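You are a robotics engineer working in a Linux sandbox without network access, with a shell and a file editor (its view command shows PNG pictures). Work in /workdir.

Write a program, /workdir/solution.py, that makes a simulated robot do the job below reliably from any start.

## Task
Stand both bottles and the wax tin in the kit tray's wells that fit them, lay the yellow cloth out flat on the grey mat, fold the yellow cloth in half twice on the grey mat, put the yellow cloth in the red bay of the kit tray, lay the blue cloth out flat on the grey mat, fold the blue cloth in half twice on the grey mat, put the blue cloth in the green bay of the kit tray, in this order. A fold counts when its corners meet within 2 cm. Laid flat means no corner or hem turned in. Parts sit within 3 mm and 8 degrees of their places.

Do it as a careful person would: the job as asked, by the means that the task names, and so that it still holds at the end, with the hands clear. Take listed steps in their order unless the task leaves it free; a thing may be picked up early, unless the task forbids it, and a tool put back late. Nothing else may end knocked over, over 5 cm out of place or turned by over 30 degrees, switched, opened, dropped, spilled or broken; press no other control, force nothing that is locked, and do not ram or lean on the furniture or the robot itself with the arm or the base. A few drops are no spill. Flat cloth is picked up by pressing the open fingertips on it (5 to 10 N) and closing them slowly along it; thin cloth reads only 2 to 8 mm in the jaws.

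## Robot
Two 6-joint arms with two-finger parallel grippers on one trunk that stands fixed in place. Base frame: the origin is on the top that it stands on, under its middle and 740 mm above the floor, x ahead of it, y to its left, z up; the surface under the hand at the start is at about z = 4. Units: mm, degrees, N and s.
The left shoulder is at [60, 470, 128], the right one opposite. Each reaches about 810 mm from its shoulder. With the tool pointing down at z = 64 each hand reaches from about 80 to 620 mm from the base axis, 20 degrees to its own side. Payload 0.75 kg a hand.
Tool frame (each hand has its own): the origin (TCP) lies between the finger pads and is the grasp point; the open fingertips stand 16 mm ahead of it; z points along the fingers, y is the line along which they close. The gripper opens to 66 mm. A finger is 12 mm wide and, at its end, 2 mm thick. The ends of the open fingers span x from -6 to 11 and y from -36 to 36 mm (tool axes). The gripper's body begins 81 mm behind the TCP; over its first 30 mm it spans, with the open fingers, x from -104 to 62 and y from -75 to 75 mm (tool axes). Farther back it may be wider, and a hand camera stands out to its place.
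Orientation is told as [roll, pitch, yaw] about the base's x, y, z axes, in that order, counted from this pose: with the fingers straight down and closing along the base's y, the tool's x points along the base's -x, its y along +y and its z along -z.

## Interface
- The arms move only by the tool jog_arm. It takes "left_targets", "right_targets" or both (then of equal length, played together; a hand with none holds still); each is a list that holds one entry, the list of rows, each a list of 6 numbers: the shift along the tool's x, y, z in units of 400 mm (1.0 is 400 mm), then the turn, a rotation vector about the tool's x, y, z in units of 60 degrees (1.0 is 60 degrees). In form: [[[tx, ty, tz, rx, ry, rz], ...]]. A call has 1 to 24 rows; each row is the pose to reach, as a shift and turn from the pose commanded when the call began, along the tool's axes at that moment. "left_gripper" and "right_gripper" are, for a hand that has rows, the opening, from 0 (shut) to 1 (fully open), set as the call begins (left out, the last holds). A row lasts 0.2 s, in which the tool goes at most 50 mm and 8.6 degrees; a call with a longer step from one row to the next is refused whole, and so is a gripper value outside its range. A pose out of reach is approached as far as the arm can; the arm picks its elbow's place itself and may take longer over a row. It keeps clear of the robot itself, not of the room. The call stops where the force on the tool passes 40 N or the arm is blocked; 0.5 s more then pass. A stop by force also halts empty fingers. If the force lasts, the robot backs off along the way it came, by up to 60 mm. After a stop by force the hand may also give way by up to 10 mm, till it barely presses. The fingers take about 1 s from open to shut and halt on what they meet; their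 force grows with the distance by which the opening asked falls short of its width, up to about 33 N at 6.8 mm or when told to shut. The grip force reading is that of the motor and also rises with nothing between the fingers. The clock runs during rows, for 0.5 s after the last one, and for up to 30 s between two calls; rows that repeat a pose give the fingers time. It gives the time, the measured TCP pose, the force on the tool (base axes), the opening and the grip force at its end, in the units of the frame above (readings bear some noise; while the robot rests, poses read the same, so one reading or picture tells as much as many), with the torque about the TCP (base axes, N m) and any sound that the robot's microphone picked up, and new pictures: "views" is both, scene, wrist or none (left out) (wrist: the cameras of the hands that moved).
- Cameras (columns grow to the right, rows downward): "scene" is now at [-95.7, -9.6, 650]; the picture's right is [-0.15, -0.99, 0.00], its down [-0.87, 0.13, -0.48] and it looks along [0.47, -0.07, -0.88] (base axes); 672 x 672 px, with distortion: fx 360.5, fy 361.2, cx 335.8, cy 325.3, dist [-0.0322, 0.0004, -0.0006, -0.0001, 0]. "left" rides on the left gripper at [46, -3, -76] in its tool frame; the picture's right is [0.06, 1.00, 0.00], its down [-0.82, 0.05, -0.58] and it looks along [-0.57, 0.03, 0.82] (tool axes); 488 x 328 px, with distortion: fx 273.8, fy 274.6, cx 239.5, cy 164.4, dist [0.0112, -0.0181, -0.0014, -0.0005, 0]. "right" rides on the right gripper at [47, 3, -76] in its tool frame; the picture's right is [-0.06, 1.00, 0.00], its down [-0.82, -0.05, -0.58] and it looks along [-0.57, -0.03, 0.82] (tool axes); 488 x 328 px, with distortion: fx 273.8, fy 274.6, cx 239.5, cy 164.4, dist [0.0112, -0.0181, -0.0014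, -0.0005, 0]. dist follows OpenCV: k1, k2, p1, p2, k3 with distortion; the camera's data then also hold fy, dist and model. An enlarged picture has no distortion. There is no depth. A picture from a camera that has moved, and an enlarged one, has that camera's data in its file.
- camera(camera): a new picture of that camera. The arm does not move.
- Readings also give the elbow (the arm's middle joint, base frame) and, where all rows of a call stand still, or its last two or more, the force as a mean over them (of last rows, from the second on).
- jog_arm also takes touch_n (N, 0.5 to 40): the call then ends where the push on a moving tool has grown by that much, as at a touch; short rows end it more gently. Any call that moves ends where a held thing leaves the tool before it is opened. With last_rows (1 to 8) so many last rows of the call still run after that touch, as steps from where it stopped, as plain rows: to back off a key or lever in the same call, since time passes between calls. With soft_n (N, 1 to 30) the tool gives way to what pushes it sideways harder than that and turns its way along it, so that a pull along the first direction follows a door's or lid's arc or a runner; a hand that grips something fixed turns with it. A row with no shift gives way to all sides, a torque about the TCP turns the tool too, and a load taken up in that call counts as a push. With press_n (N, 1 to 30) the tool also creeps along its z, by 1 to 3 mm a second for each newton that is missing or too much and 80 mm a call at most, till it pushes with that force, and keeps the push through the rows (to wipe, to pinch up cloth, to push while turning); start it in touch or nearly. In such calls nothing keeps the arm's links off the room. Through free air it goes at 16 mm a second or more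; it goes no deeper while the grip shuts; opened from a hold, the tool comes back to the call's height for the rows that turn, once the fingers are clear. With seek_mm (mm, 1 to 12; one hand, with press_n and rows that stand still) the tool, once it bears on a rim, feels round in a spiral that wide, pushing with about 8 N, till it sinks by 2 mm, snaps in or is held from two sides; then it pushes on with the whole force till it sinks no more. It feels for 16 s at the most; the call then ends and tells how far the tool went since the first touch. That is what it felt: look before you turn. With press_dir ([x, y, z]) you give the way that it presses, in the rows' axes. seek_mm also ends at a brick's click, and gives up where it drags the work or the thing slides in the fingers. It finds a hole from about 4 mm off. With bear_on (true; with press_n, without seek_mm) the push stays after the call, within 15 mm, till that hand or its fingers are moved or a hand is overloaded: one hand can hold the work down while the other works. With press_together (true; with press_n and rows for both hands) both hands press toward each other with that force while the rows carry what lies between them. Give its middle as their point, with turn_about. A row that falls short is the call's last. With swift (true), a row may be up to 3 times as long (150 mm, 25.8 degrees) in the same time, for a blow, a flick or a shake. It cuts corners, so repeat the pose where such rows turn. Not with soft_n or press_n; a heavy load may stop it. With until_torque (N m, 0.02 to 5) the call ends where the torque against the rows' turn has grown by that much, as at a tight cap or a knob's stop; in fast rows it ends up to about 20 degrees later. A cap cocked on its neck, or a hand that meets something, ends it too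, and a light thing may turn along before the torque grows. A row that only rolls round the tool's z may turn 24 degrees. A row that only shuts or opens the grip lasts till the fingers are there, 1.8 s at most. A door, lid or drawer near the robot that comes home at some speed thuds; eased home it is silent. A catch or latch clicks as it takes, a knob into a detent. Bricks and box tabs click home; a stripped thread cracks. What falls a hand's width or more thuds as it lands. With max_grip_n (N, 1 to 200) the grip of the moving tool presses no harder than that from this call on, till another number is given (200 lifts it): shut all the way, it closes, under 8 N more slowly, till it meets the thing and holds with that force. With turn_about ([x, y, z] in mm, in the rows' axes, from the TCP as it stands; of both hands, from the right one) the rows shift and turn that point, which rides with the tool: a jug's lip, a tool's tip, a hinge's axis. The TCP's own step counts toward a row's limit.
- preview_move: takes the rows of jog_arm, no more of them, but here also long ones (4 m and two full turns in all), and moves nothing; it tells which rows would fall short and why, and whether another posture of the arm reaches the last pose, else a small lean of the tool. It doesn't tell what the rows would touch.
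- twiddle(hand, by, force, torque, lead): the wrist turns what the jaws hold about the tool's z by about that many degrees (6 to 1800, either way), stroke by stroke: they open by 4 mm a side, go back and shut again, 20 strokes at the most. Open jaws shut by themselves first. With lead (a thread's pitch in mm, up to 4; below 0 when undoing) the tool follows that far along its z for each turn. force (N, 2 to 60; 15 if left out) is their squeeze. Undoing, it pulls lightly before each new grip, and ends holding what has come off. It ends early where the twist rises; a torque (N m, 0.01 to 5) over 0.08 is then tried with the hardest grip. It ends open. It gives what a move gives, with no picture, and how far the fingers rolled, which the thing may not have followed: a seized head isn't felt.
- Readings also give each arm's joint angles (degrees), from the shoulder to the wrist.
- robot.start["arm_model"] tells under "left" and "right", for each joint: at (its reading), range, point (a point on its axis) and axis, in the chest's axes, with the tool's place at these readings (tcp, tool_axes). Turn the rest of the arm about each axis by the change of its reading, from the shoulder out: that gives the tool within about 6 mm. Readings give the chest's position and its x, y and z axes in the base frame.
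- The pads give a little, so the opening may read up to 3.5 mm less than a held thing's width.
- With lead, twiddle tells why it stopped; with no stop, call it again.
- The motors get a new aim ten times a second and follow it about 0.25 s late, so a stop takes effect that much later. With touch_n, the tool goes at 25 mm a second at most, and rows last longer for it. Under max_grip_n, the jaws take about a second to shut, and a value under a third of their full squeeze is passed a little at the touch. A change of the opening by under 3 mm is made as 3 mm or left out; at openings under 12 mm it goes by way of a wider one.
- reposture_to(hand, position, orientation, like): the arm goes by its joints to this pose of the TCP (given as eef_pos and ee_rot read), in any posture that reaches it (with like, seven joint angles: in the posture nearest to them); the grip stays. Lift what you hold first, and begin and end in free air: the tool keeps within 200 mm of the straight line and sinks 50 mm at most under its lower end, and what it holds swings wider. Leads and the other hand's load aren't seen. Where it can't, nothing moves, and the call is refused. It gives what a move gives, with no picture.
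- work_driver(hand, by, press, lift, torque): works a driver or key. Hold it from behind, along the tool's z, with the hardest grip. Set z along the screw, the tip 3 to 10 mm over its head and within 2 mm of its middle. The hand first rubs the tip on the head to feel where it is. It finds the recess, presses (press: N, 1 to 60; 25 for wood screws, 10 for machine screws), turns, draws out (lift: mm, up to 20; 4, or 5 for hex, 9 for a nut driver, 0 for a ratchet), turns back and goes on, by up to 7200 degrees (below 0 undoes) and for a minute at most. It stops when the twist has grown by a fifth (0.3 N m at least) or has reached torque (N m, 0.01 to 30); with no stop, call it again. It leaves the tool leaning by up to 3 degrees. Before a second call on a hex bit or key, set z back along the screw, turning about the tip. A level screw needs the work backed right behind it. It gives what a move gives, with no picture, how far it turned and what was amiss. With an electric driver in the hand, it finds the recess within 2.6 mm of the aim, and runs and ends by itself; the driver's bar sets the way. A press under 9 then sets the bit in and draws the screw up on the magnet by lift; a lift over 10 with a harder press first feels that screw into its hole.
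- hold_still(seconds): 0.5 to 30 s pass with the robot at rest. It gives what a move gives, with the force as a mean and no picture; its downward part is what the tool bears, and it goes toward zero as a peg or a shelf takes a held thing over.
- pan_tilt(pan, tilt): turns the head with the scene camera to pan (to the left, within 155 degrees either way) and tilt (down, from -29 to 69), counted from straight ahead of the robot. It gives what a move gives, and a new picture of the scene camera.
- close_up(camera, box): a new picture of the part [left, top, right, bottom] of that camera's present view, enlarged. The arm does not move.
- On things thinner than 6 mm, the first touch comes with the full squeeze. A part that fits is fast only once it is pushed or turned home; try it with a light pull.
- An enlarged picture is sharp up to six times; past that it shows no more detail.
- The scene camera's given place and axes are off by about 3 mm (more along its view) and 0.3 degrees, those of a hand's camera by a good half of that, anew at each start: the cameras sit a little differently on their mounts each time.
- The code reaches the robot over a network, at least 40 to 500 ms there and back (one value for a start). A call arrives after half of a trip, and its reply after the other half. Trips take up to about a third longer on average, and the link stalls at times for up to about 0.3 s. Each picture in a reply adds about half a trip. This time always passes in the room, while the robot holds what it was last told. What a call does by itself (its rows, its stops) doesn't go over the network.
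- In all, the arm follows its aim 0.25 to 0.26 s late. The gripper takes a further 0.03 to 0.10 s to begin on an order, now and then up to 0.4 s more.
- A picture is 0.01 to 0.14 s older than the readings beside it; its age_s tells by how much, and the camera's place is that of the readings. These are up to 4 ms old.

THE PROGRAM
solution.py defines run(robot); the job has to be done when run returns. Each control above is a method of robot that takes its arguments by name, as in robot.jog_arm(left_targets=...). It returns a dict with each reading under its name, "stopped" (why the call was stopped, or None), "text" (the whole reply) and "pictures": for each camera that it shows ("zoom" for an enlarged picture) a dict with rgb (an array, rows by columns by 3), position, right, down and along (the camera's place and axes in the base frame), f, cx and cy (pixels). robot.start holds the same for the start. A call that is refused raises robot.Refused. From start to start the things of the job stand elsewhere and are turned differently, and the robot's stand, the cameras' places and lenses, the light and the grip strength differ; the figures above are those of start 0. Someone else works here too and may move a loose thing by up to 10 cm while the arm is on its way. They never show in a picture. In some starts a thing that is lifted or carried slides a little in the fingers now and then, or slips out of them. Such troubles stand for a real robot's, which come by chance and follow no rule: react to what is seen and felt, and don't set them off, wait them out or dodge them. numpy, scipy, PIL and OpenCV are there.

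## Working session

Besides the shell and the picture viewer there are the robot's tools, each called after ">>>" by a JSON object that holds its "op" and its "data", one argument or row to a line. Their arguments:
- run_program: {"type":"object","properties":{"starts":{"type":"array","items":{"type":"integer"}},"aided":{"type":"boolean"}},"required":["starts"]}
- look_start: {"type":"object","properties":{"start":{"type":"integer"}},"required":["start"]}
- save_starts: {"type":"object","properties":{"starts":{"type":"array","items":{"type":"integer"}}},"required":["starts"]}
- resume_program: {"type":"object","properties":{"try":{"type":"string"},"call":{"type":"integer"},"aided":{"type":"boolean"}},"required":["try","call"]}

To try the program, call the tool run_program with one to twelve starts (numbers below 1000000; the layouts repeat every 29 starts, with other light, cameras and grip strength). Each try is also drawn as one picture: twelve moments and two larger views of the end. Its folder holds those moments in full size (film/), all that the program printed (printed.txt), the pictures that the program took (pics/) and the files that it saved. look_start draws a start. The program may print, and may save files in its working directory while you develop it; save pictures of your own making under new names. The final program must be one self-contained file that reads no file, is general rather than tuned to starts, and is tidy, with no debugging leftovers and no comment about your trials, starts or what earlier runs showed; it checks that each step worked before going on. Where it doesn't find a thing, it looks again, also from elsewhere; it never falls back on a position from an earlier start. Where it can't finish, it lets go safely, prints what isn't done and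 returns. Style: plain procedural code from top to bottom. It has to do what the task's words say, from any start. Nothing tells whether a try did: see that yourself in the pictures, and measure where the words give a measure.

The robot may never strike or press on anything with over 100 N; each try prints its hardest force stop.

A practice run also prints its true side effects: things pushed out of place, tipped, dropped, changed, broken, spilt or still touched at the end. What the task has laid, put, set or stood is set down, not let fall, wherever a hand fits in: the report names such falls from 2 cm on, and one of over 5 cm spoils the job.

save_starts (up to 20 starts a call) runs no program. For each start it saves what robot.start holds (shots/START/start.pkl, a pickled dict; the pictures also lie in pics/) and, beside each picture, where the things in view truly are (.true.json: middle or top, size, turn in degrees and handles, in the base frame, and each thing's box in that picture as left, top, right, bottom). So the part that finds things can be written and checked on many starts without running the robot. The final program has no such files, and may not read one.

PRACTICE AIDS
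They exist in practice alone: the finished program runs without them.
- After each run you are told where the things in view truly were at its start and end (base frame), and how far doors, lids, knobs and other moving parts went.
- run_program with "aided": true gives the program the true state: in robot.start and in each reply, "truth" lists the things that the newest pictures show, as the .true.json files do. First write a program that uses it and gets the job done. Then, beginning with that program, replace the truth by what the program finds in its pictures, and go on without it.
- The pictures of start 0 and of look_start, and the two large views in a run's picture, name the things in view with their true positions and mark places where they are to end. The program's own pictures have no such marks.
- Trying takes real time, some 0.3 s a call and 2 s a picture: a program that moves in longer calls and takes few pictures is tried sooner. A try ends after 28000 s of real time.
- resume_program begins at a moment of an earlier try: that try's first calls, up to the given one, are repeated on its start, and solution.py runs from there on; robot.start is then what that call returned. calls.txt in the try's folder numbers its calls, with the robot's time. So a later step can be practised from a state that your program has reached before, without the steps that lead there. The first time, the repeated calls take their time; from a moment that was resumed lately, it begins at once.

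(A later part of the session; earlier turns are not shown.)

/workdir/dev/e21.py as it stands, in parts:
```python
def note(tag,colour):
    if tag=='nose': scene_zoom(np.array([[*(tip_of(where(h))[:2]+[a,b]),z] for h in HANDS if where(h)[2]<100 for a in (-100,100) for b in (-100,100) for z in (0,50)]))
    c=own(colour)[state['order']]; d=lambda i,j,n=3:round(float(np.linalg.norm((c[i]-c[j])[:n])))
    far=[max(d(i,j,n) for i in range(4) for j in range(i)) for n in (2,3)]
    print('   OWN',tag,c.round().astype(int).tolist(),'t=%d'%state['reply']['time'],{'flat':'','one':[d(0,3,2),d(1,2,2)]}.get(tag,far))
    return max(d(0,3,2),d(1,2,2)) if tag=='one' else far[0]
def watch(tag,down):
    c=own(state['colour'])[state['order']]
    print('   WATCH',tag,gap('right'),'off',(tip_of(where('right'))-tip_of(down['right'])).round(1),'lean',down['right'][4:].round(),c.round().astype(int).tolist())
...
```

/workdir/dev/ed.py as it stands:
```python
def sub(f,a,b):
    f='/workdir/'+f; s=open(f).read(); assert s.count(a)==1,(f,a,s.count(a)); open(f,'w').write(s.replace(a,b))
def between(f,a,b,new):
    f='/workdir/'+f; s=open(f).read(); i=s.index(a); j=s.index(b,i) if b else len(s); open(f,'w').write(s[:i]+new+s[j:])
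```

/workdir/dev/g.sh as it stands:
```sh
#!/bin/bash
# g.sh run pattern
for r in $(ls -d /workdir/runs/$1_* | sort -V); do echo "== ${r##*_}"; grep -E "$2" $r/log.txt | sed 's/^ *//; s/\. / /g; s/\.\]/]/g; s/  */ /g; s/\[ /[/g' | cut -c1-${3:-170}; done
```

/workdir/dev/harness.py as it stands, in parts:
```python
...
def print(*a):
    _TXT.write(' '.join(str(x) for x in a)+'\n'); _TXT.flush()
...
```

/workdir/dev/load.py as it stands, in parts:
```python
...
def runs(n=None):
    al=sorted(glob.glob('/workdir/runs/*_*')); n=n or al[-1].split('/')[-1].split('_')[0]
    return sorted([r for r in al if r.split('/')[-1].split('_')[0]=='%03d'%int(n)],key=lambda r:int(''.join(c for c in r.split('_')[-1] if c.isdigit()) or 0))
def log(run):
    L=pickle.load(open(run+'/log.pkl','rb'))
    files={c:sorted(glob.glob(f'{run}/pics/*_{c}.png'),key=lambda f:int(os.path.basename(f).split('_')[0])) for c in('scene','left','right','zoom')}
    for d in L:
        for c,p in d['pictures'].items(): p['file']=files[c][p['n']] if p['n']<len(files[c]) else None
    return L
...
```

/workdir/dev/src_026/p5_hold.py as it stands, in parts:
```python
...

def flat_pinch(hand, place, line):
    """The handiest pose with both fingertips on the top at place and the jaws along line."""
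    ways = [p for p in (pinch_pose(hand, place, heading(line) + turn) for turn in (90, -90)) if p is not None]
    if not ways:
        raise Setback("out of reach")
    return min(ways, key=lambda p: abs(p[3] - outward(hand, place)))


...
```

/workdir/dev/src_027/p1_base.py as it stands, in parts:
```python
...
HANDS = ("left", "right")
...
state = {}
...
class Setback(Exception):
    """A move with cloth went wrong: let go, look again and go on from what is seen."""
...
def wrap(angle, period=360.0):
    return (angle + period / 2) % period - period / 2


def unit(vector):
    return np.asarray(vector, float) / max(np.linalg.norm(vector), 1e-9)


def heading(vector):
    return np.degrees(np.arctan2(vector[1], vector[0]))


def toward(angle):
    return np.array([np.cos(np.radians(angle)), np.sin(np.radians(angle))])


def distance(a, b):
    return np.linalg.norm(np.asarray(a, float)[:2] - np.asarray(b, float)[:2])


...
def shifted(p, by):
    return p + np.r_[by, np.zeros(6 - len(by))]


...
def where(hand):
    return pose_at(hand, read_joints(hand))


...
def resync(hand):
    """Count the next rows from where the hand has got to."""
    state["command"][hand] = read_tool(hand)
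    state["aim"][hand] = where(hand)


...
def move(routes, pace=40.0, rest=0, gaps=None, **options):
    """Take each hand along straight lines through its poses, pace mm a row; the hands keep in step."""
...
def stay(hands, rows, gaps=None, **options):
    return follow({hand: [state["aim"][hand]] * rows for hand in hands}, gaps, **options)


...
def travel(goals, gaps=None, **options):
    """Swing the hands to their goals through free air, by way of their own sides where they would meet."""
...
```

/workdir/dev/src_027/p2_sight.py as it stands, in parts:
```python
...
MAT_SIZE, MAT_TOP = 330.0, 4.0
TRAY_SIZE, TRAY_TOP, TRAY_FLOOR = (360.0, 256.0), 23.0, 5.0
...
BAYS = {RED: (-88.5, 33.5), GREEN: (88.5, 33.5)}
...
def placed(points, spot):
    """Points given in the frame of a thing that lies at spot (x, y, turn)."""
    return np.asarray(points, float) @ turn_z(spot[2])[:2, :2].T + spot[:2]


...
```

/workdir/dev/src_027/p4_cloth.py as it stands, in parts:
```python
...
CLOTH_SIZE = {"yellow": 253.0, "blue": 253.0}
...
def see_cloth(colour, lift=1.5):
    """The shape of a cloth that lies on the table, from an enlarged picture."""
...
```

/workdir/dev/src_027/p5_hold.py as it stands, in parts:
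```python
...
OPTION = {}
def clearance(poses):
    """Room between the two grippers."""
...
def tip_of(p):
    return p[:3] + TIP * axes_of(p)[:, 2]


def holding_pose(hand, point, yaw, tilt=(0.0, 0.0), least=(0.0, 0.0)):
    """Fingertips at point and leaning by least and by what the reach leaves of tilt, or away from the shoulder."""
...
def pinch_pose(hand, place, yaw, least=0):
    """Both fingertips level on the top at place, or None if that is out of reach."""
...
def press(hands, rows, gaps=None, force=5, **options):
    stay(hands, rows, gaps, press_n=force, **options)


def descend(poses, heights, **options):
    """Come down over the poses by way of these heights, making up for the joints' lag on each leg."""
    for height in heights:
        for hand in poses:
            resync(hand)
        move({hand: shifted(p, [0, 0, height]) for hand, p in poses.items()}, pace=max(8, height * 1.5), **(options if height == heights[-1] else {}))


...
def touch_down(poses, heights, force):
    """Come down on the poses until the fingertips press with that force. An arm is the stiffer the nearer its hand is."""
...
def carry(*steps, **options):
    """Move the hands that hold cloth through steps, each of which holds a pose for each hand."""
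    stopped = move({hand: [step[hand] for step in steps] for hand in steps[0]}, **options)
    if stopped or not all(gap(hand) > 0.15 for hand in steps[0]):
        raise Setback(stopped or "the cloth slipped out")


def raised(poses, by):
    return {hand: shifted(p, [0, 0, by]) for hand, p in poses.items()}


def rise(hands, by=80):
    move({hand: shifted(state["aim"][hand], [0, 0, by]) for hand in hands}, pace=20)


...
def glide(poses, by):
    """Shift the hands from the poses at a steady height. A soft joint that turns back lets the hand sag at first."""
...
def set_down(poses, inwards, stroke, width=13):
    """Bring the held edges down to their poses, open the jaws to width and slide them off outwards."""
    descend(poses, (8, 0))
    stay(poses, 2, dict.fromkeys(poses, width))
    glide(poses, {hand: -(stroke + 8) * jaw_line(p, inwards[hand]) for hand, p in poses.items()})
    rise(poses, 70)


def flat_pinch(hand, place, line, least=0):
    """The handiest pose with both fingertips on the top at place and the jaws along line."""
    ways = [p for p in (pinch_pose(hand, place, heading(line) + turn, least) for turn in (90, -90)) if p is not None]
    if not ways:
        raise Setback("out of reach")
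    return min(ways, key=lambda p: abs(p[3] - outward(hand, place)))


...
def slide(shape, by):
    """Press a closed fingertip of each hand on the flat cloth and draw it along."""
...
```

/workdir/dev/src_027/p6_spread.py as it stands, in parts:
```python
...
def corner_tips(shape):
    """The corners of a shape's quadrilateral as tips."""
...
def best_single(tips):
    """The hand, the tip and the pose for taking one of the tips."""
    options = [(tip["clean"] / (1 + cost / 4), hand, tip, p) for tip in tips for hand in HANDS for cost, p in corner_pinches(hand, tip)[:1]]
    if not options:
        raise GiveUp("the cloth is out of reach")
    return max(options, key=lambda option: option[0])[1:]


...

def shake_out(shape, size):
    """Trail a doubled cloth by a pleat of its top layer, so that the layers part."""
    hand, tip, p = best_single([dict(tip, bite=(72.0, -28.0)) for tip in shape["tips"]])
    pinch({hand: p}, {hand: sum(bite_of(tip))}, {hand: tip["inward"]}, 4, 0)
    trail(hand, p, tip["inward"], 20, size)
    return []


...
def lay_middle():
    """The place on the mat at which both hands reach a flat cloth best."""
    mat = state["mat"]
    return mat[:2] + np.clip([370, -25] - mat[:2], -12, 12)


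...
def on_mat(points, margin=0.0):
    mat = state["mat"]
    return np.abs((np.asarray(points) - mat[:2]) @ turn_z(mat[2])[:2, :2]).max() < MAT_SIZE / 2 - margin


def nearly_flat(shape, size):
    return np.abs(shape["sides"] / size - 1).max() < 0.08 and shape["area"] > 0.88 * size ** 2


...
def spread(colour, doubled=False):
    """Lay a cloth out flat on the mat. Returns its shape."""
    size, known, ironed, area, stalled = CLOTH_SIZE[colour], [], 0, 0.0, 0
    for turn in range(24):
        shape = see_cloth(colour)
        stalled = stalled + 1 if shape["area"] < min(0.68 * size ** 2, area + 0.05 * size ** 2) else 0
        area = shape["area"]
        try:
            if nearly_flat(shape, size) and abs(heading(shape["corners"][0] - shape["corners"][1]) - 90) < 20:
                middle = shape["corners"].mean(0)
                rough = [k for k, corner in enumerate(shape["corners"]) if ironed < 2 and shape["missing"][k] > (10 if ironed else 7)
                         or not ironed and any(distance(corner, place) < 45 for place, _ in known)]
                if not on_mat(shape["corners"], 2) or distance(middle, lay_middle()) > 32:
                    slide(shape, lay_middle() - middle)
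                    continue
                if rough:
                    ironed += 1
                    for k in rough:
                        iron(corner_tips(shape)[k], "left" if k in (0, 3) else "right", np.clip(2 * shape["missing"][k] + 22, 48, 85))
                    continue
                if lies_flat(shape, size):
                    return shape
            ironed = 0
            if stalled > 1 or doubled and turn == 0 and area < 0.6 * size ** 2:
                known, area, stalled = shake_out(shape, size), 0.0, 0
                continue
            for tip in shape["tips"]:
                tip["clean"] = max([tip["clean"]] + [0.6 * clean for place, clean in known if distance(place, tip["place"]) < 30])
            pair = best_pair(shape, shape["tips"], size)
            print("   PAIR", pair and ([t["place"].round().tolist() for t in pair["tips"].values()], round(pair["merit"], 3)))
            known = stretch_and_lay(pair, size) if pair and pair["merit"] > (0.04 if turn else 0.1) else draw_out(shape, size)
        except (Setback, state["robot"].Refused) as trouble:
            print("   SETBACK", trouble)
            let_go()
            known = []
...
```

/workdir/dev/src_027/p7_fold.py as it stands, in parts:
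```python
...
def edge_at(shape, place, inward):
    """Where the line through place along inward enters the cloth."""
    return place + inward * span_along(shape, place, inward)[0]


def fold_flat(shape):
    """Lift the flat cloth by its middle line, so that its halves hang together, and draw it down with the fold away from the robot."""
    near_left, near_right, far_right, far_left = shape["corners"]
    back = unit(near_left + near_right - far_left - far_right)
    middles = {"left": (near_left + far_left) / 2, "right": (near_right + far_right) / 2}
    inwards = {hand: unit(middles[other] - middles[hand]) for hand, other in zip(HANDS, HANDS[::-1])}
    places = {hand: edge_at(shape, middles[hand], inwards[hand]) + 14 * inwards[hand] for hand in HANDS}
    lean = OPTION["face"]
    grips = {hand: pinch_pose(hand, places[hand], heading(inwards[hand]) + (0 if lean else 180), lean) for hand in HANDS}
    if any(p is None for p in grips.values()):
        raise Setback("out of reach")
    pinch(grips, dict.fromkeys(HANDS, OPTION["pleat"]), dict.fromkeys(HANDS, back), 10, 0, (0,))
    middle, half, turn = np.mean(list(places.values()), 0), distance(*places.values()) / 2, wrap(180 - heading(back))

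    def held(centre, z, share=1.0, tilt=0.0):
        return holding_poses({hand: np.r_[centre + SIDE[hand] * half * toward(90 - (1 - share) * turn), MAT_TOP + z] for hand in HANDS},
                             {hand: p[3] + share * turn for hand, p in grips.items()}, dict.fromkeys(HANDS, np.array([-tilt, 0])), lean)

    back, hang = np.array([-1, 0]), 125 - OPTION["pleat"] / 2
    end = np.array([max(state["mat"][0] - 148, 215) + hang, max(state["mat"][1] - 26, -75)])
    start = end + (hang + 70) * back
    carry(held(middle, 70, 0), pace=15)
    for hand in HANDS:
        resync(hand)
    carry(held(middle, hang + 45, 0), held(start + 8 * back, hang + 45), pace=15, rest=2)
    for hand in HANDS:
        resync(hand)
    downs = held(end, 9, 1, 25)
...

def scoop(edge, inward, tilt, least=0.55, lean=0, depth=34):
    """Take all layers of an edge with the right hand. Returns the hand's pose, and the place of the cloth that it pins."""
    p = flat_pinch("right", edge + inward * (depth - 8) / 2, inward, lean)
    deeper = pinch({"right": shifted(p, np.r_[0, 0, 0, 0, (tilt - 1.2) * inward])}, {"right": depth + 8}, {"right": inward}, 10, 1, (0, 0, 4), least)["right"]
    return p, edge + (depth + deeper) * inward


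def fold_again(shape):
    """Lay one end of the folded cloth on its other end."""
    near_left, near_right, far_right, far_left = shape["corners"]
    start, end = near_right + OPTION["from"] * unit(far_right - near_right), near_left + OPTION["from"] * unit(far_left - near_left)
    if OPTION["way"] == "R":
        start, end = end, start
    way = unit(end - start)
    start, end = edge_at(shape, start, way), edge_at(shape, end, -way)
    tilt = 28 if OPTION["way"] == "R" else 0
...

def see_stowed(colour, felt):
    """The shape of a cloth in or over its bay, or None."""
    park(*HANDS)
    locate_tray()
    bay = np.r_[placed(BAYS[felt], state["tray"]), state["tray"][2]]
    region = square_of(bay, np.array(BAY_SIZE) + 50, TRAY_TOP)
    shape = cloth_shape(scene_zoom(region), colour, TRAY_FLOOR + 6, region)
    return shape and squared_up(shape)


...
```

View /workdir/view/a.png

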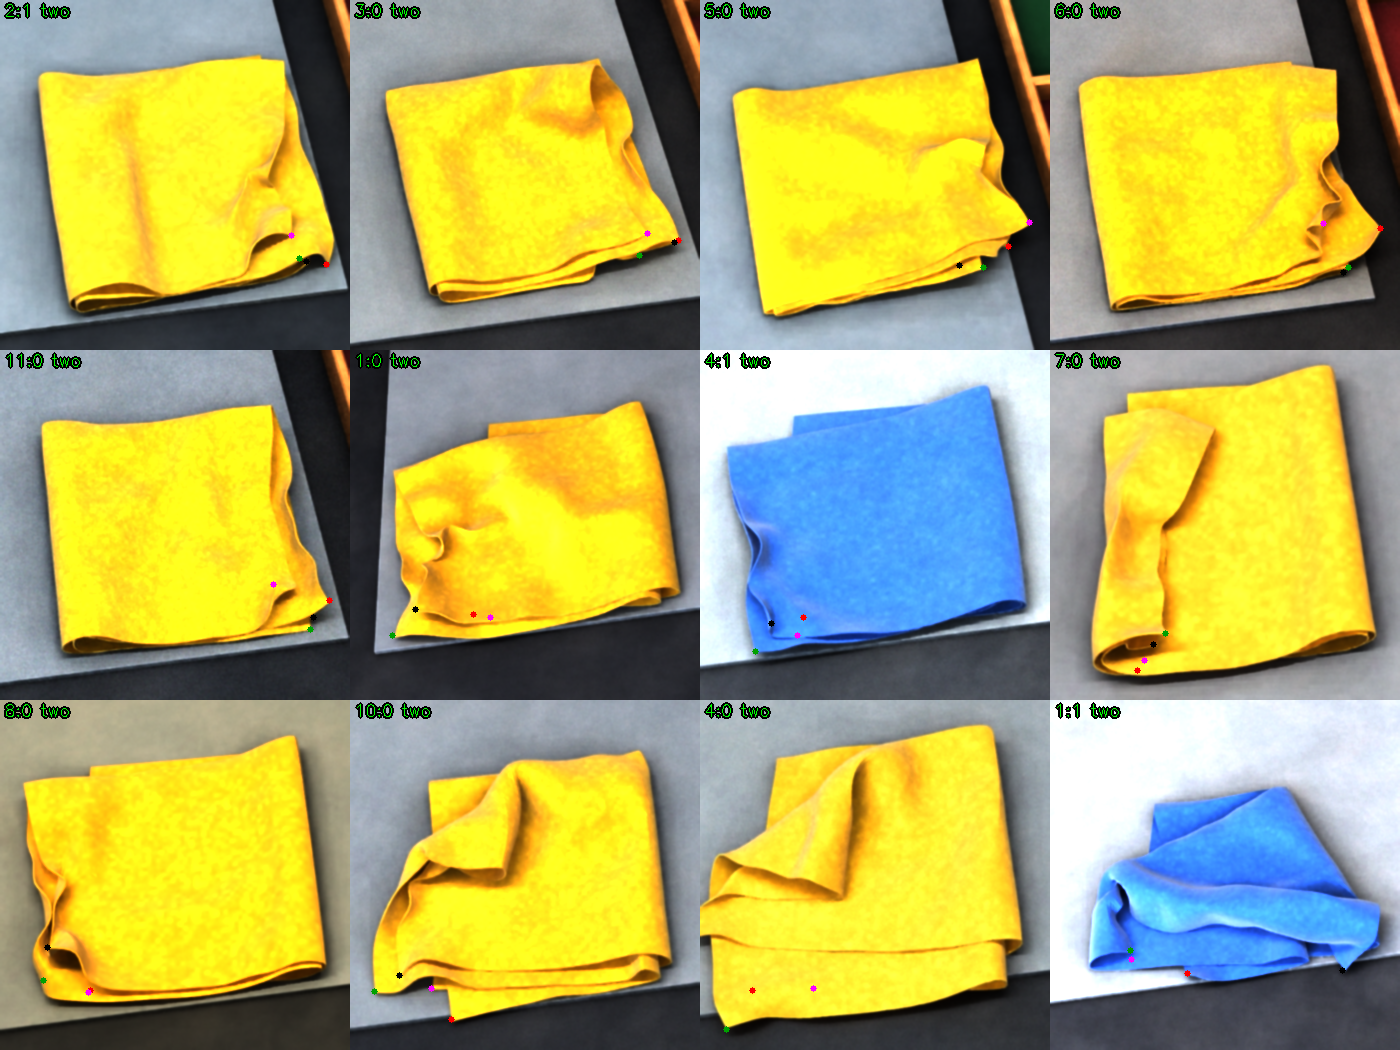

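```bash
cd /workdir; cat dev/seq.sh; cat > dev/sp2.py <<'E'
import sys; sys.path.insert(0,'/workdir/dev')
from tips import *
for r in runs(sys.argv[1]):
    L=log(r); out=[]; last=''; k=0
    for d in L:
        w=[x for x in ('iron','slide','stretch_and_lay','draw_out','shake_out','fold_flat','fold_again','stow','take_back','let_go') if x in d['stack']]
        w={'iron':'i','slide':'s','stretch_and_lay':'L','draw_out':'D','shake_out':'H','fold_flat':'[1','fold_again':'2','stow':'S]','take_back':'T','let_go':'!'}[w[0]] if w else ''
        if 'zoom' in d['pictures'] and ('see_cloth' in d['stack'] or 'see_stowed' in d['stack'][-2:]): k+=1
        if w and w!=last: out.append(w+('(%d)'%(k-1) if w=='[1' else ''))
        if w or 'see_cloth' in d['stack']: last=w
    print(r.split('start')[-1],''.join(out))
E
python3 dev/sp2.py 027; dev/g.sh 027 'SETBACK|GIVEUP' 150 | grep -v "bad fold" | tr '\n' ' ' | cut -c1-2500
```

```text
#!/bin/bash
for r in $(ls -d /workdir/runs/$1_* | sort -V); do echo -n "== ${r##*_}"; awk '/SEEN/{printf "%s ", $4} /SPAN/{printf "L%s%s ", $2, ($4<0?"-":"+")} /STROKE/{printf "i"} /slide>rise/{printf "sl "} /draw_out>trail>set_down>rise/{printf "D "} /shake_out>trail>set_down>rise/{printf "SH "} /FOLD1/{printf "F1 "} /FOLD2/{printf "F2 "} /STOW$/{printf "ST "} /OWN (one|two|bay)/{printf "%s%s ", $(NF-1), $NF} /SETBACK/{printf "SB(%s %s %s) ",$2,$3,$4} /GIVEUP/{printf "GU "} /CASE/{printf "\n  [%s] ", substr($3,1,1)}' $r/log.txt; echo; done
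0 L!LLi[1(4)2!
1 DLHDLi[1(6)2S]DLLi[1(15)2!
2 DDLsisi[1(7)2!HDLLDLLiiLi[1(21)2S]
3 DLLii[1(5)2S]DLssssssssssssssssssssss!
4 DLi[1(3)2S]DDDLiiLii[1(17)2S]
5 LLiiLiLi[1(8)!HLLLLLHDLHLLHDLLLii[1(29)2S]
6 DDLLiLii[1(8)2S]DLLi[1(17)2!
7 LLisLi[1(6)2S]DLLii[1(16)2!
8 DLii[1(4)2S]DDL!DLLiiLiiLiiLiiLii[1(29)2!
9 Li[1(2)2!HLLi[1(8)2!HDLLLsisssssssssssssssss!
10 DLLsii[1(6)2S]DLLii[1(16)2!
11 DLii[1(4)2!HLLiiLiiLi[1(16)2S]
== start0 SETBACK stopped in row 4 (right hand): the force on the tool passed its limit at 40 N (the readings are from after the stop); the commanded pose is no GIVEUP the yellow cloth was not found == start1 == start2 == start3 GIVEUP the blue cloth would not lie flat == start4 == start5 SETBACK out of reach == start6 GIVEUP the blue cloth was not found == start7 == start8 SETBACK stopped in row 7 (left hand): the held thing left the tool; the commanded pose is now the measured one GIVEUP the blue cloth was not found == start9 SETBACK the cloth was not caught GIVEUP the yellow cloth would not lie flat == start10 SETBACK the cloth was not caught == start11 SETBACK the cloth was not caught 
```

```bash
cd /workdir; python3 dev/sq.py 027 8 180 5:10:27 8:14:29 11:8:13
```

```text
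(no output)
```

View /workdir/view/a.png

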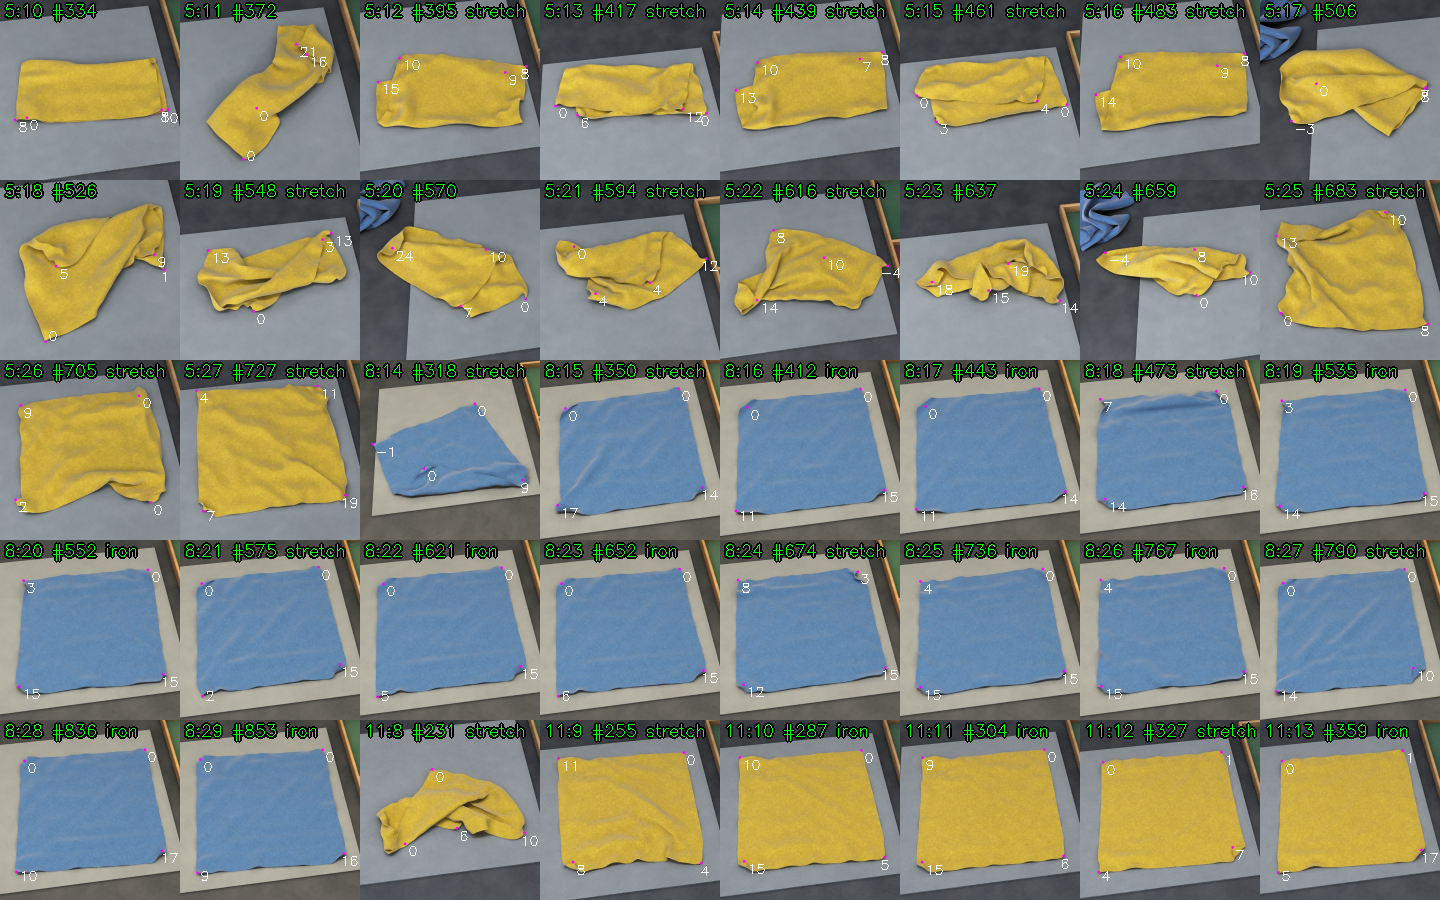

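```bash
cd /workdir; grep -E "SEEN|SPAN" runs/027_start8/log.txt | tail -23 | cut -c1-190; grep -E "SPAN|PAIR" runs/027_start5/log.txt | sed -n 9,40p | cut -c1-90 | paste - - 
```

```text
   SPAN 240 way -1.0 [1.8, 1.8]
   SEEN blue area 0.77 [281. 244. 246. 149.] [10. 14.  3.  7.] rag 6 | 0.77 top 25.0 D[133, 203, 204, 229, 248, 331] z[ 4.  5. 14.  5.]
   SPAN 208 way -1.0 [1.8, 1.8]
   SEEN blue area 0.95 [247. 254. 251. 244.] [12. 14.  9. 15.] rag 9 | 0.93 top 22.0 U136/2/18 U124/7/15 m130/0/1 X163/1/1
   SEEN blue area 1.00 [256. 254. 254. 252.] [ 9. 15.  5. 14.] rag 5 | 0.97 top 20.0 o118/0/12 m119/4/16 m132/1/1 X174/10/1
   SEEN blue area 1.00 [254. 254. 254. 254.] [ 8. 15.  4. 16.] rag 5 | 0.99 top 19.0 m120/1/12 o117/2/15 m130/1/1 X173/11/1
   SPAN 197 way 1.0 [2.1, 1.8]
   SEEN blue area 0.93 [254. 235. 253. 245.] [21. 11. 19.  4.] rag 8 | 0.9 top 22.0 U169/7/15 U156/3/17 m129/2/1 o56/3/8
   SEEN blue area 0.98 [255. 255. 253. 248.] [14.  9. 10.  2.] rag 3 | 0.97 top 20.0 U168/2/15 U148/2/16 m127/3/1 o81/2/4
   SEEN blue area 0.97 [249. 253. 253. 248.] [13.  8. 11.  3.] rag 3 | 0.95 top 20.0 U162/1/16 U143/3/16 m127/3/1 o82/1/4
   SPAN 210 way -1.0 [1.8, 1.8]
   SEEN blue area 0.98 [255. 251. 252. 248.] [ 6. 17.  4. 13.] rag 8 | 0.97 top 20.0 o81/0/3 U140/9/16 X154/1/1 X171/1/1
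   SEEN blue area 1.00 [257. 254. 255. 251.] [ 3. 18.  3. 12.] rag 9 | 0.99 top 20.0 o95/1/6 U137/9/16 X157/1/1 X166/5/1
   SEEN blue area 0.99 [254. 254. 253. 250.] [ 2. 17.  2. 13.] rag 4 | 0.97 top 20.0 o97/0/7 U125/3/16 X153/1/1 X166/2/1
   SPAN 202 way 1.0 [1.8, 1.8]
   SEEN blue area 0.97 [256. 250. 254. 247.] [17. 10. 19.  4.] rag 18 | 0.95 top 20.0 U165/6/13 U133/3/16 o95/4/4 o70/2/9
   SEEN blue area 0.97 [251. 254. 252. 244.] [14.  9. 12.  1.] rag 5 | 0.95 top 20.0 U160/3/16 U134/3/16 m121/4/1 o80/1/5
   SEEN blue area 0.96 [245. 254. 255. 244.] [12.  9. 11.  4.] rag 5 | 0.94 top 20.0 U164/3/16 U135/3/16 m123/4/1 o87/2/5
   SPAN 209 way -1.0 [1.4, 1.8]
   SEEN blue area 0.97 [250. 252. 254. 246.] [ 5. 20.  3. 11.] rag 6 | 0.95 top 19.0 o106/1/15 U169/15/11 X140/1/1 X167/1/1
   SEEN blue area 1.01 [257. 256. 254. 251.] [ 3. 19.  2.  8.] rag 4 | 0.98 top 22.0 m120/1/11 U140/5/18 X142/1/1 X169/1/1
   SEEN blue area 0.98 [249. 250. 254. 252.] [ 1. 16.  1. 10.] rag 3 | 0.97 top 21.0 m121/1/10 U135/1/17 X143/1/1 X171/1/1
   SEEN blue area 0.50 [256. 133. 246. 126.] [ 9. 13.  1.  1.] rag 4 | 0.49 top 24.0 D[9, 10, 239, 242, 244, 247] z[20. 13. 17. 24.]
   PAIR ([[283.0, 28.0], [436.0, -95.0]], np.float64(0.217))	   SPAN 168 way -1.0 [1.8, 2.2]
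   PAIR ([[208.0, 97.0], [179.0, -144.0]], np.float64(0.167))	   SPAN 196 way 1.0 [2.8, 1.8]
   PAIR ([[448.0, 108.0], [425.0, -146.0]], np.float64(0.206))	   SPAN 207 way -1.0 [1.7, 1.9]
   PAIR ([[206.0, 109.0], [205.0, -148.0]], np.float64(0.188))	   SPAN 211 way 1.0 [2.2, 1.8]
   PAIR ([[448.0, 101.0], [442.0, -148.0]], np.float64(0.093))	   SPAN 206 way -1.0 [1.8, 1.9]
   PAIR ([[277.0, 186.0], [233.0, 36.0]], np.float64(0.021))	   PAIR ([[193.0, 45.0], [276.0, -133.0]], np.float64(0.065))
   SPAN 170 way 1.0 [1.7, 2.5]	   PAIR ([[347.0, 221.0], [201.0, 52.0]], np.float64(0.051))
   SPAN 186 way 1.0 [2.0, 1.8]	   PAIR ([[431.0, 90.0], [420.0, -139.0]], np.float64(0.061))
   SPAN 194 way -1.0 [1.8, 1.6]	   PAIR ([[367.0, 69.0], [433.0, -127.0]], np.float64(0.038))
   PAIR ([[368.0, 246.0], [260.0, 41.0]], np.float64(0.092))	   SPAN 178 way 1.0 [1.9, 1.8]
   PAIR ([[432.0, 85.0], [407.0, -137.0]], np.float64(0.173))	   SPAN 175 way -1.0 [2.1, 1.7]
   PAIR ([[412.0, 87.0], [427.0, -137.0]], np.float64(0.085))	   SPAN 182 way -1.0 [1.5, 2.1]
```

```bash
cd /workdir; cat dev/common.py dev/log1.py | cut -c1-260; sed -n 1,40p dev/keys.py | cut -c1-200; python3 - <<'E'
import json
d=json.load(open('/workdir/shots/0/pics/000_scene.true.json')) if __import__('os').path.exists('/workdir/shots/0/pics/000_scene.true.json') else None
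if d is None:
    import glob; d=json.load(open(glob.glob('/workdir/shots/0/**/*scene*.true.json',recursive=True)[0]))
for t in (d if isinstance(d,list) else d['things']):
    if 'yellow' in str(t.get('name')): print(t)
E
```

```text
def setup(robot):
    if robot.start['time']>0:
        key=min(RESUME,key=lambda k:abs(k[0]-robot.start['time'])+abs(k[1]-robot.start['left_eef_pos'][0]))
        state.update(RESUME[key],robot=robot,reply=robot.start); state['resumed']={k:state[k] for k in('mount','scene')}
        for h in HANDS: resync(h)
        print('   RESUMED',state['case'],key,robot.start['time']); return
    wake(robot); park(*HANDS); survey()
    for h in HANDS[::-1]: calibrate_hand(h)
    state['shift']=np.r_[state['mat'][:2]-truth('grey mat')['top'][:2],0]
def which(robot):
    key=[round(v,1) for v in robot.start['left_eef_pos']]
    return KEYS.index(key) if key in KEYS else 0
def own(colour): return np.array(truth(colour+' cloth')['own_corners'])+state['shift']
def corner_looks(colour,shape):
    c=own(colour); o=shape['outline']; n=len(o); out=[]
    for i in range(4):
        j=int(np.argmin([distance(p,shape['corners'][i]) for p in c])); eye=state['scene']['position']; q=(eye+(c[j]-eye)*(5.5-eye[2])/(c[j,2]-eye[2]))[:2]
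        k=np.linalg.norm(o-q,axis=1).argmin()
        a=min(np.degrees(np.arccos(np.clip(unit(o[(m+9)%n]-o[m%n])@unit(o[(m-9)%n]-o[m%n]),-1,1))) for m in range(k-3,k+4)); d=distance(o[k],q); z=c[j,2]-surface(c[j])
        out.append(('X' if (a>138 or d>=5) and z<9 else 'U' if (a>125 or d>=5) and z>=9 else 'm' if a>118 else 'o',round(a),round(d),round(z),j))
    return out
def gaps_of(colour):
    c=own(colour); return sorted(round(float(np.linalg.norm(c[i]-c[j]))) for i in range(4) for j in range(i))
def report(colour,shape):
    t=truth(colour+' cloth')
    if not t: print('   SEEN',colour,'area %.2f'%(shape['area']/CLOTH_SIZE[colour]**2),shape['sides'].round(),shape['missing'].round(),round(shape['ragged'])); return
    print('   SEEN',colour,'area %.2f'%(shape['area']/CLOTH_SIZE[colour]**2),shape['sides'].round(),shape['missing'].round(),'rag %.0f'%shape['ragged'],'|',t['lies_open'],'top',t['top_z'],
          ' '.join('%s%d/%d/%d'%c[:4] for c in corner_looks(colour,shape)) if t['lies_open']>0.85 else 'D%s z%s'%(gaps_of(colour),own(colour)[:,2]))
def held_state():
    c=own(state['colour'])
    print('   HOLD',[(h[0],gap(h),(c[np.argmin(np.linalg.norm(c-tip_of(where(h)),axis=1))]-tip_of(where(h))).round().tolist()) for h in HANDS if where(h)[2]<200],c[:,2])
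KEYS=[[347.8, 53.5, 211.3], [346.4, 64.4, 211.3], [343.7, 75.5, 211.2], [347.6, 57.9, 211.0], [344.8, 71.9, 211.5], [341.5, 86.9, 211.5], [338.0, 98.7, 211.7], [350.3, 39.3, 210.7], [276.6, 81.3, 274.
{'name': 'yellow cloth', 'centre': [217.0, 231.0, 16.0], 'corners': [[313.0, 177.0, 8.0], [281.0, 345.0, 5.0], [153.0, 266.0, 2.0], [260.0, 122.0, 7.0]], 'top_z': 56.0, 'own_corners': [[189.0, 257.0, 2.0], [171.0, 189.0, 36.0], [260.0, 122.0, 7.0], [281.0, 345.0, 5.0]], 'lies_open': 0.4, 'box': [136, 313, 247, 395]}
```

```bash
cd /workdir; for r in $(ls -d runs/027_* runs/026_* | sort -V); do awk '/SEEN/{s=$0} /OWN flat/{sub(/.*\] \[/,"[",s); sub(/ top [0-9.]* /," ",s); gsub(/\. +/," ",s); print s}' $r/log.txt; done | cut -c1-90 | paste - - | column -t -s$'\t' | cut -c1-170
```

```text
bash: column: command not found
```

```bash
cd /workdir; for r in $(ls -d runs/027_* | sort -V); do awk '/SEEN/{s=$0} /OWN flat/{sub(/.*\] \[/,"[",s); sub(/ top [0-9.]* /," ",s); gsub(/\. +/," ",s); printf "%s ", s} /OWN one/{print $(NF-1),$NF}' $r/log.txt; done | cut -c1-100
```

```text
[6 6 1 8.] rag 4 | 0.98 o117/0/6 o110/1/12 o98/0/13 o76/2/12 [2, 15]
[8 7 4 1.] rag 4 | 0.99 U154/0/13 m120/0/13 m127/1/1 o97/1/1 [5, 7]
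[8 0 6 1.] rag 2 | 0.98 U133/2/9 o93/1/2 o94/1/17 o97/2/1 [3, 4]
[ 0 13 2 7.] rag 2 | 0.98 o87/0/1 X139/0/7 o107/1/1 U131/0/12 [2, 14]
[9 9 6 8.] rag 4 | 0.99 U152/2/15 U158/1/11 X141/1/1 X151/0/1 [2, 7]
[ 7 13 1 6.] rag 9 | 0.98 m122/0/9 o101/1/1 o100/1/1 o103/1/1 [4, 19]
[6 6 1 3.] rag 7 | 1.0 o109/1/1 U130/1/12 o84/2/11 o114/1/1 [18, 41]
[12 4 5 1.] rag 4 | 0.98 X141/1/3 o96/0/5 o86/0/10 o116/1/1 [11, 8]
[4 7 4 1.] rag 4 | 0.97 o108/1/7 o115/1/9 m131/0/2 o100/1/6 [20, 11]
[12 11 4 3.] rag 6 | 0.96 m132/1/4 U130/1/17 o95/1/9 o85/1/5 [10, 7]
[ 2 14 5 7.] rag 3 | 0.98 o100/0/1 U149/0/15 o113/0/1 m136/1/1 [12, 6]
[1 7 9 7.] rag 4 | 0.97 o97/1/1 o112/1/2 o112/0/2 o107/2/14 [13, 2]
[3 4 9 4.] rag 4 | 0.96 o117/0/1 o84/0/6 m132/0/5 o88/1/8 [6, 2]
[ 7 14 1 5.] rag 2 | 0.97 U140/0/13 U152/1/16 o81/2/7 X146/0/1 [5, 15]
[ 6 13 1 3.] rag 2 | 0.99 m120/0/5 U171/2/15 o84/1/6 o111/0/1 [4, 13]
[ 1 16 1 10.] rag 3 | 0.97 m121/1/10 U135/1/17 X143/1/1 X171/1/1 [8, 5]
[2 5 1 3.] rag 2 | 0.98 o95/0/1 o115/1/12 o110/1/1 o98/1/1 [16, 19]
[ 4 10 6 1.] rag 7 | 0.97 m129/0/7 o107/1/1 X176/4/2 o101/2/6 [4, 15]
[ 2 10 2 5.] rag 4 | 0.96 o94/1/1 m118/1/15 o106/1/1 o101/2/1 [3, 9]
[ 5 11 5 6.] rag 5 | 0.98 o102/1/3 X154/1/8 m118/1/1 o96/1/10 [5, 6]
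[ 6 12 1 3.] rag 2 | 1.0 o104/1/2 U166/2/12 o85/1/4 o112/1/1 [2, 16]
[3 5 2 1.] rag 3 | 0.97 o117/0/6 o105/1/1 o80/1/6 m123/0/17 [18, 6]
```

```bash
cd /workdir; cat > /tmp/e.py <<'E'
import sys; sys.path.insert(0,'/workdir/dev')
from ed import sub, between
import re
s=open('src/p7_fold.py').read()
a=s.index('def fold_again'); b=s.index('def see_stowed')
s=s[:a]+'''def hold_down(place, beside):
    """Press the left hand's closed fingers on the cloth, leaning clear of the right hand's poses."""
    for lean in range(12, 50, 4):
        p = holding_pose("left", np.r_[place, MAT_TOP + 3], 0, least=[0, -lean])
        if all(clearance({"left": shifted(p, [0, 0, up]), "right": other}) > 12 for other in beside for up in (0, 40)):
            break
    if travel({"left": shifted(p, [0, 70, 70])}, {"left": 0}):
        raise Setback("the way was blocked")
    touch_down({"left": p}, (40, 16), 3)
    press(["left"], 3, force=9, bear_on=True)
    print("   HOLDDOWN", p[4:].round(), (tip_of(where("left")) - tip_of(p)).round(1))


def fold_again(shape):
    """Lay the left end of the folded cloth on its right end, hold the fold down and stroke the top hem flat."""
    near_left, near_right, far_right, far_left = shape["corners"]
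    start, end = near_left + OPTION["from"] * unit(far_left - near_left), near_right + OPTION["from"] * unit(far_right - near_right)
    way, across = unit(end - start), unit(far_right - near_right)
    start, end = edge_at(shape, start, way), edge_at(shape, end, -way)
    p, held = scoop(start, way, OPTION["tilt"], 1.85)
    depth = distance(start, held)
    goal = end - (depth - OPTION["over"]) * way

    def leaning(place, z, share=1.0):
        return {"right": holding_pose("right", np.r_[place, MAT_TOP + z], p[3], -28 * share * way, (1 - share) * p[4:])}

    down = leaning(goal, 11)
    strokes = [leaning(end - 52 * way + (inside - OPTION["from"]) * across, OPTION["height"]) for inside in OPTION["lanes"]]
    carry(*[leaning(held + (1 - np.cos(np.pi * share)) / 2 * (goal - held), 6 + 0.44 * distance(held, goal) * np.sin(np.pi * share),
                    np.clip(2 * share - 0.5, 0, 1)) for share in (0.12, 0.25, 0.37, 0.5, 0.63, 0.75)], raised(down, 22), pace=15)
    descend(down, (8, 0))
    watch("down", down)
    hold_down((start + end) / 2 + 22 * way + (OPTION["pin"] - OPTION["from"]) * across, [poses["right"] for poses in [down] + strokes])
    stay(down, 3, {"right": 20})
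    glide(down, {"right": (depth + 6) * way})
    watch("off", down)
    for stroke in strokes:
        rise(down, 32)
        move({"right": shifted(stroke["right"], [0, 0, 32])}, gaps={"right": 0})
        descend(stroke, (8, 0))
        z = where("right")[2] - stroke["right"][2]
        glide(stroke, {"right": OPTION["long"] * way})
        print("   STROKE", round(z, 1), round(where("right")[2] - stroke["right"][2], 1), round((tip_of(where("right"))[:2] - end) @ way))
        press(["right"], 4, force=3)
        rise(down, 14)
        watch("lane", down)
    resync("left")
    rise(HANDS, 70)


def stow(shape, felt):
    """Lift the folded cloth by its last fold, so that it hangs, and draw it down in its bay."""
    near_left, near_right, far_right, far_left = shape["corners"]
    middle, way = shape["corners"].mean(0), unit(near_right + far_right - near_left - far_left)
    fold, tail = edge_at(shape, middle, way), edge_at(shape, middle, -way)
    p, held = scoop(fold, way, 5)
    hang, ahead = distance(held, tail), toward(state["tray"][2])
    land = placed(BAYS[felt], state["tray"]) + (distance(fold, tail) / 2 + 4) * ahead
    turn = wrap(heading(ahead) - heading(way))

    def hanging(place, z, tilt, share=1.0):
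        return {"right": holding_pose("right", np.r_[place, z], p[3] + share * turn, tilt * ahead)}

    tilt = OPTION["carry"]
    carry(*[hanging(tail - (hang + 3) * toward(angle)[0] * way, MAT_TOP + 4 + hang * toward(angle)[1], tilt * angle / 90, 0) for angle in (18, 40, 60)],
          hanging(tail - 25 * way, hang + 42, tilt, 0), pace=12)
    resync("right")
    carry(hanging(land - OPTION["lead"] * ahead, hang + 42, tilt), pace=18, rest=2)
    note("hang", state["colour"])
    resync("right")
    down = hanging(land - hang * ahead, TRAY_FLOOR + 12, 25)
    carry(*[hanging(land - (share * hang + 4) * ahead, TRAY_FLOOR + up * hang + 6, max(tilt, 25 * share))
            for share, up in ((0.35, 0.97), (0.6, 0.78), (0.82, 0.5))], raised(down, 16), pace=12)
    set_down(down, {"right": ahead}, 22, 24)


'''+s[b:]
open('src/p7_fold.py','w').write(s)
sub('src/p7_fold.py','def scoop(edge, inward, tilt, least=0.55, lean=0, depth=34):','def scoop(edge, inward, tilt, least=0.55, depth=34):')
sub('src/p7_fold.py','edge + inward * (depth - 8) / 2, inward, lean)','edge + inward * (depth - 8) / 2, inward)')
sub('src/p5_hold.py','def flat_pinch(hand, place, line, least=0):','def flat_pinch(hand, place, line):')
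sub('src/p5_hold.py','heading(line) + turn, least) for turn','heading(line) + turn) for turn')
sub('src/p7_fold.py','lean = OPTION["face"]\n    grips = {hand: pinch_pose(hand, places[hand], heading(inwards[hand]) + (0 if lean else 180), lean) for hand in HANDS}',
  'grips = {hand: pinch_pose(hand, places[hand], heading(-inwards[hand])) for hand in HANDS}')
sub('src/p7_fold.py','dict.fromkeys(HANDS, np.array([-tilt, 0])), lean)','dict.fromkeys(HANDS, np.array([-tilt, 0])))')
sub('src/p7_fold.py','max(state["mat"][1] - 26, -75)','max(state["mat"][1] - 20, -70)')
sub('src/p5_hold.py','''def rise(hands, by=80):
    move({hand: shifted(state["aim"][hand], [0, 0, by]) for hand in hands}, pace=20)''','''def rise(hands, by=80, gaps=None):
    move({hand: shifted(state["aim"][hand], [0, 0, by]) for hand in hands}, pace=20, gaps=gaps)''')
sub('src/p5_hold.py','''for hand, p in poses.items()})
    rise(poses, 70)


def flat_pinch''','''for hand, p in poses.items()})
    rise(poses, 30)
    rise(poses, 50, dict.fromkeys(poses, 44))


def flat_pinch''')
sub('src/p6_spread.py','''def shake_out(shape, size):
    """Trail a doubled cloth by a pleat of its top layer, so that the layers part."""
    hand, tip, p = best_single([dict(tip, bite=(72.0, -28.0)) for tip in shape["tips"]])''','''def shake_out(tips, size):
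    """Trail a doubled cloth by a pleat of its top layer, so that the layers part."""
    hand, tip, p = best_single([dict(tip, bite=(72.0, -28.0)) for tip in tips])''')
between('src/p6_spread.py','    size, known, ironed, area, stalled =','                if rough:','''    size, known, ironed, slid, best, stalled = CLOTH_SIZE[colour], [], 0, 0, 0.0, 0
    for turn in range(30):
        shape = see_cloth(colour)
        stalled = stalled + 1 if shape["area"] < min(0.68 * size ** 2, best + 0.05 * size ** 2) else 0
        best = max(best, shape["area"])
        try:
            if nearly_flat(shape, size) and abs(heading(shape["corners"][0] - shape["corners"][1]) - 90) < 14 and slid < 3:
                middle = shape["corners"].mean(0)
                rough = [k for k, corner in enumerate(shape["corners"]) if ironed < 2 and shape["missing"][k] > (10 if ironed else 7)
                         or not ironed and any(distance(corner, place) < 45 for place, _ in known)]
                if not on_mat(shape["corners"], 2) or distance(middle, lay_middle()) > 32:
                    slid += 1
                    slide(shape, (lay_middle() + state["mat"][:2]) / 2 - middle)
                    continue
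''')
between('src/p6_spread.py','''            ironed = 0
''','''            for tip in shape["tips"]:''','''            ironed = slid = 0
            if stalled > 1 or doubled and turn == 0 and best < 0.6 * size ** 2:
                known, best, stalled = shake_out(shape["tips"] if turn else corner_tips(shape)[1:2], size), 0.0, 0
                continue
''')
E
cat dev/ed.py; python3 /tmp/e.py; sed -n '/^def spread/,$p' src/p6_spread.py; grep -n "BAYS\|TRAY_SIZE =\|BAY_SIZE =\|WELLS" src/p2_sight.py | head
```

```text
def sub(f,a,b):
    f='/workdir/'+f; s=open(f).read(); assert s.count(a)==1,(f,a,s.count(a)); open(f,'w').write(s.replace(a,b))
def between(f,a,b,new):
    f='/workdir/'+f; s=open(f).read(); i=s.index(a); j=s.index(b,i) if b else len(s); open(f,'w').write(s[:i]+new+s[j:])
def spread(colour, doubled=False):
    """Lay a cloth out flat on the mat. Returns its shape."""
    size, known, ironed, slid, best, stalled = CLOTH_SIZE[colour], [], 0, 0, 0.0, 0
    for turn in range(30):
        shape = see_cloth(colour)
        stalled = stalled + 1 if shape["area"] < min(0.68 * size ** 2, best + 0.05 * size ** 2) else 0
        best = max(best, shape["area"])
        try:
            if nearly_flat(shape, size) and abs(heading(shape["corners"][0] - shape["corners"][1]) - 90) < 14 and slid < 3:
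                middle = shape["corners"].mean(0)
                rough = [k for k, corner in enumerate(shape["corners"]) if ironed < 2 and shape["missing"][k] > (10 if ironed else 7)
                         or not ironed and any(distance(corner, place) < 45 for place, _ in known)]
                if not on_mat(shape["corners"], 2) or distance(middle, lay_middle()) > 32:
                    slid += 1
                    slide(shape, (lay_middle() + state["mat"][:2]) / 2 - middle)
                    continue
                if rough:
                    ironed += 1
                    for k in rough:
                        iron(corner_tips(shape)[k], "left" if k in (0, 3) else "right", np.clip(2 * shape["missing"][k] + 22, 48, 85))
                    continue
                if lies_flat(shape, size):
                    return shape
            ironed = slid = 0
            if stalled > 1 or doubled and turn == 0 and best < 0.6 * size ** 2:
                known, best, stalled = shake_out(shape["tips"] if turn else corner_tips(shape)[1:2], size), 0.0, 0
                continue
            for tip in shape["tips"]:
                tip["clean"] = max([tip["clean"]] + [0.6 * clean for place, clean in known if distance(place, tip["place"]) < 30])
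            pair = best_pair(shape, shape["tips"], size)
            print("   PAIR", pair and ([t["place"].round().tolist() for t in pair["tips"].values()], round(pair["merit"], 3)))
            known = stretch_and_lay(pair, size) if pair and pair["merit"] > (0.04 if turn else 0.1) else draw_out(shape, size)
        except (Setback, state["robot"].Refused) as trouble:
            print("   SETBACK", trouble)
            let_go()
            known = []
    raise GiveUp(f"the {colour} cloth would not lie flat")
135:BAY_SIZE = (171.0, 177.0)
136:BAYS = {RED: (-88.5, 33.5), GREEN: (88.5, 33.5)}
154:                       + [box_edges(BAYS[felt], BAY_SIZE, TRAY_TOP, TRAY_FLOOR, felt, True) for felt in BAYS])
241:    tray = placed([0, -BAYS[RED][1]], np.r_[(red + green) / 2, tray_turn])
```

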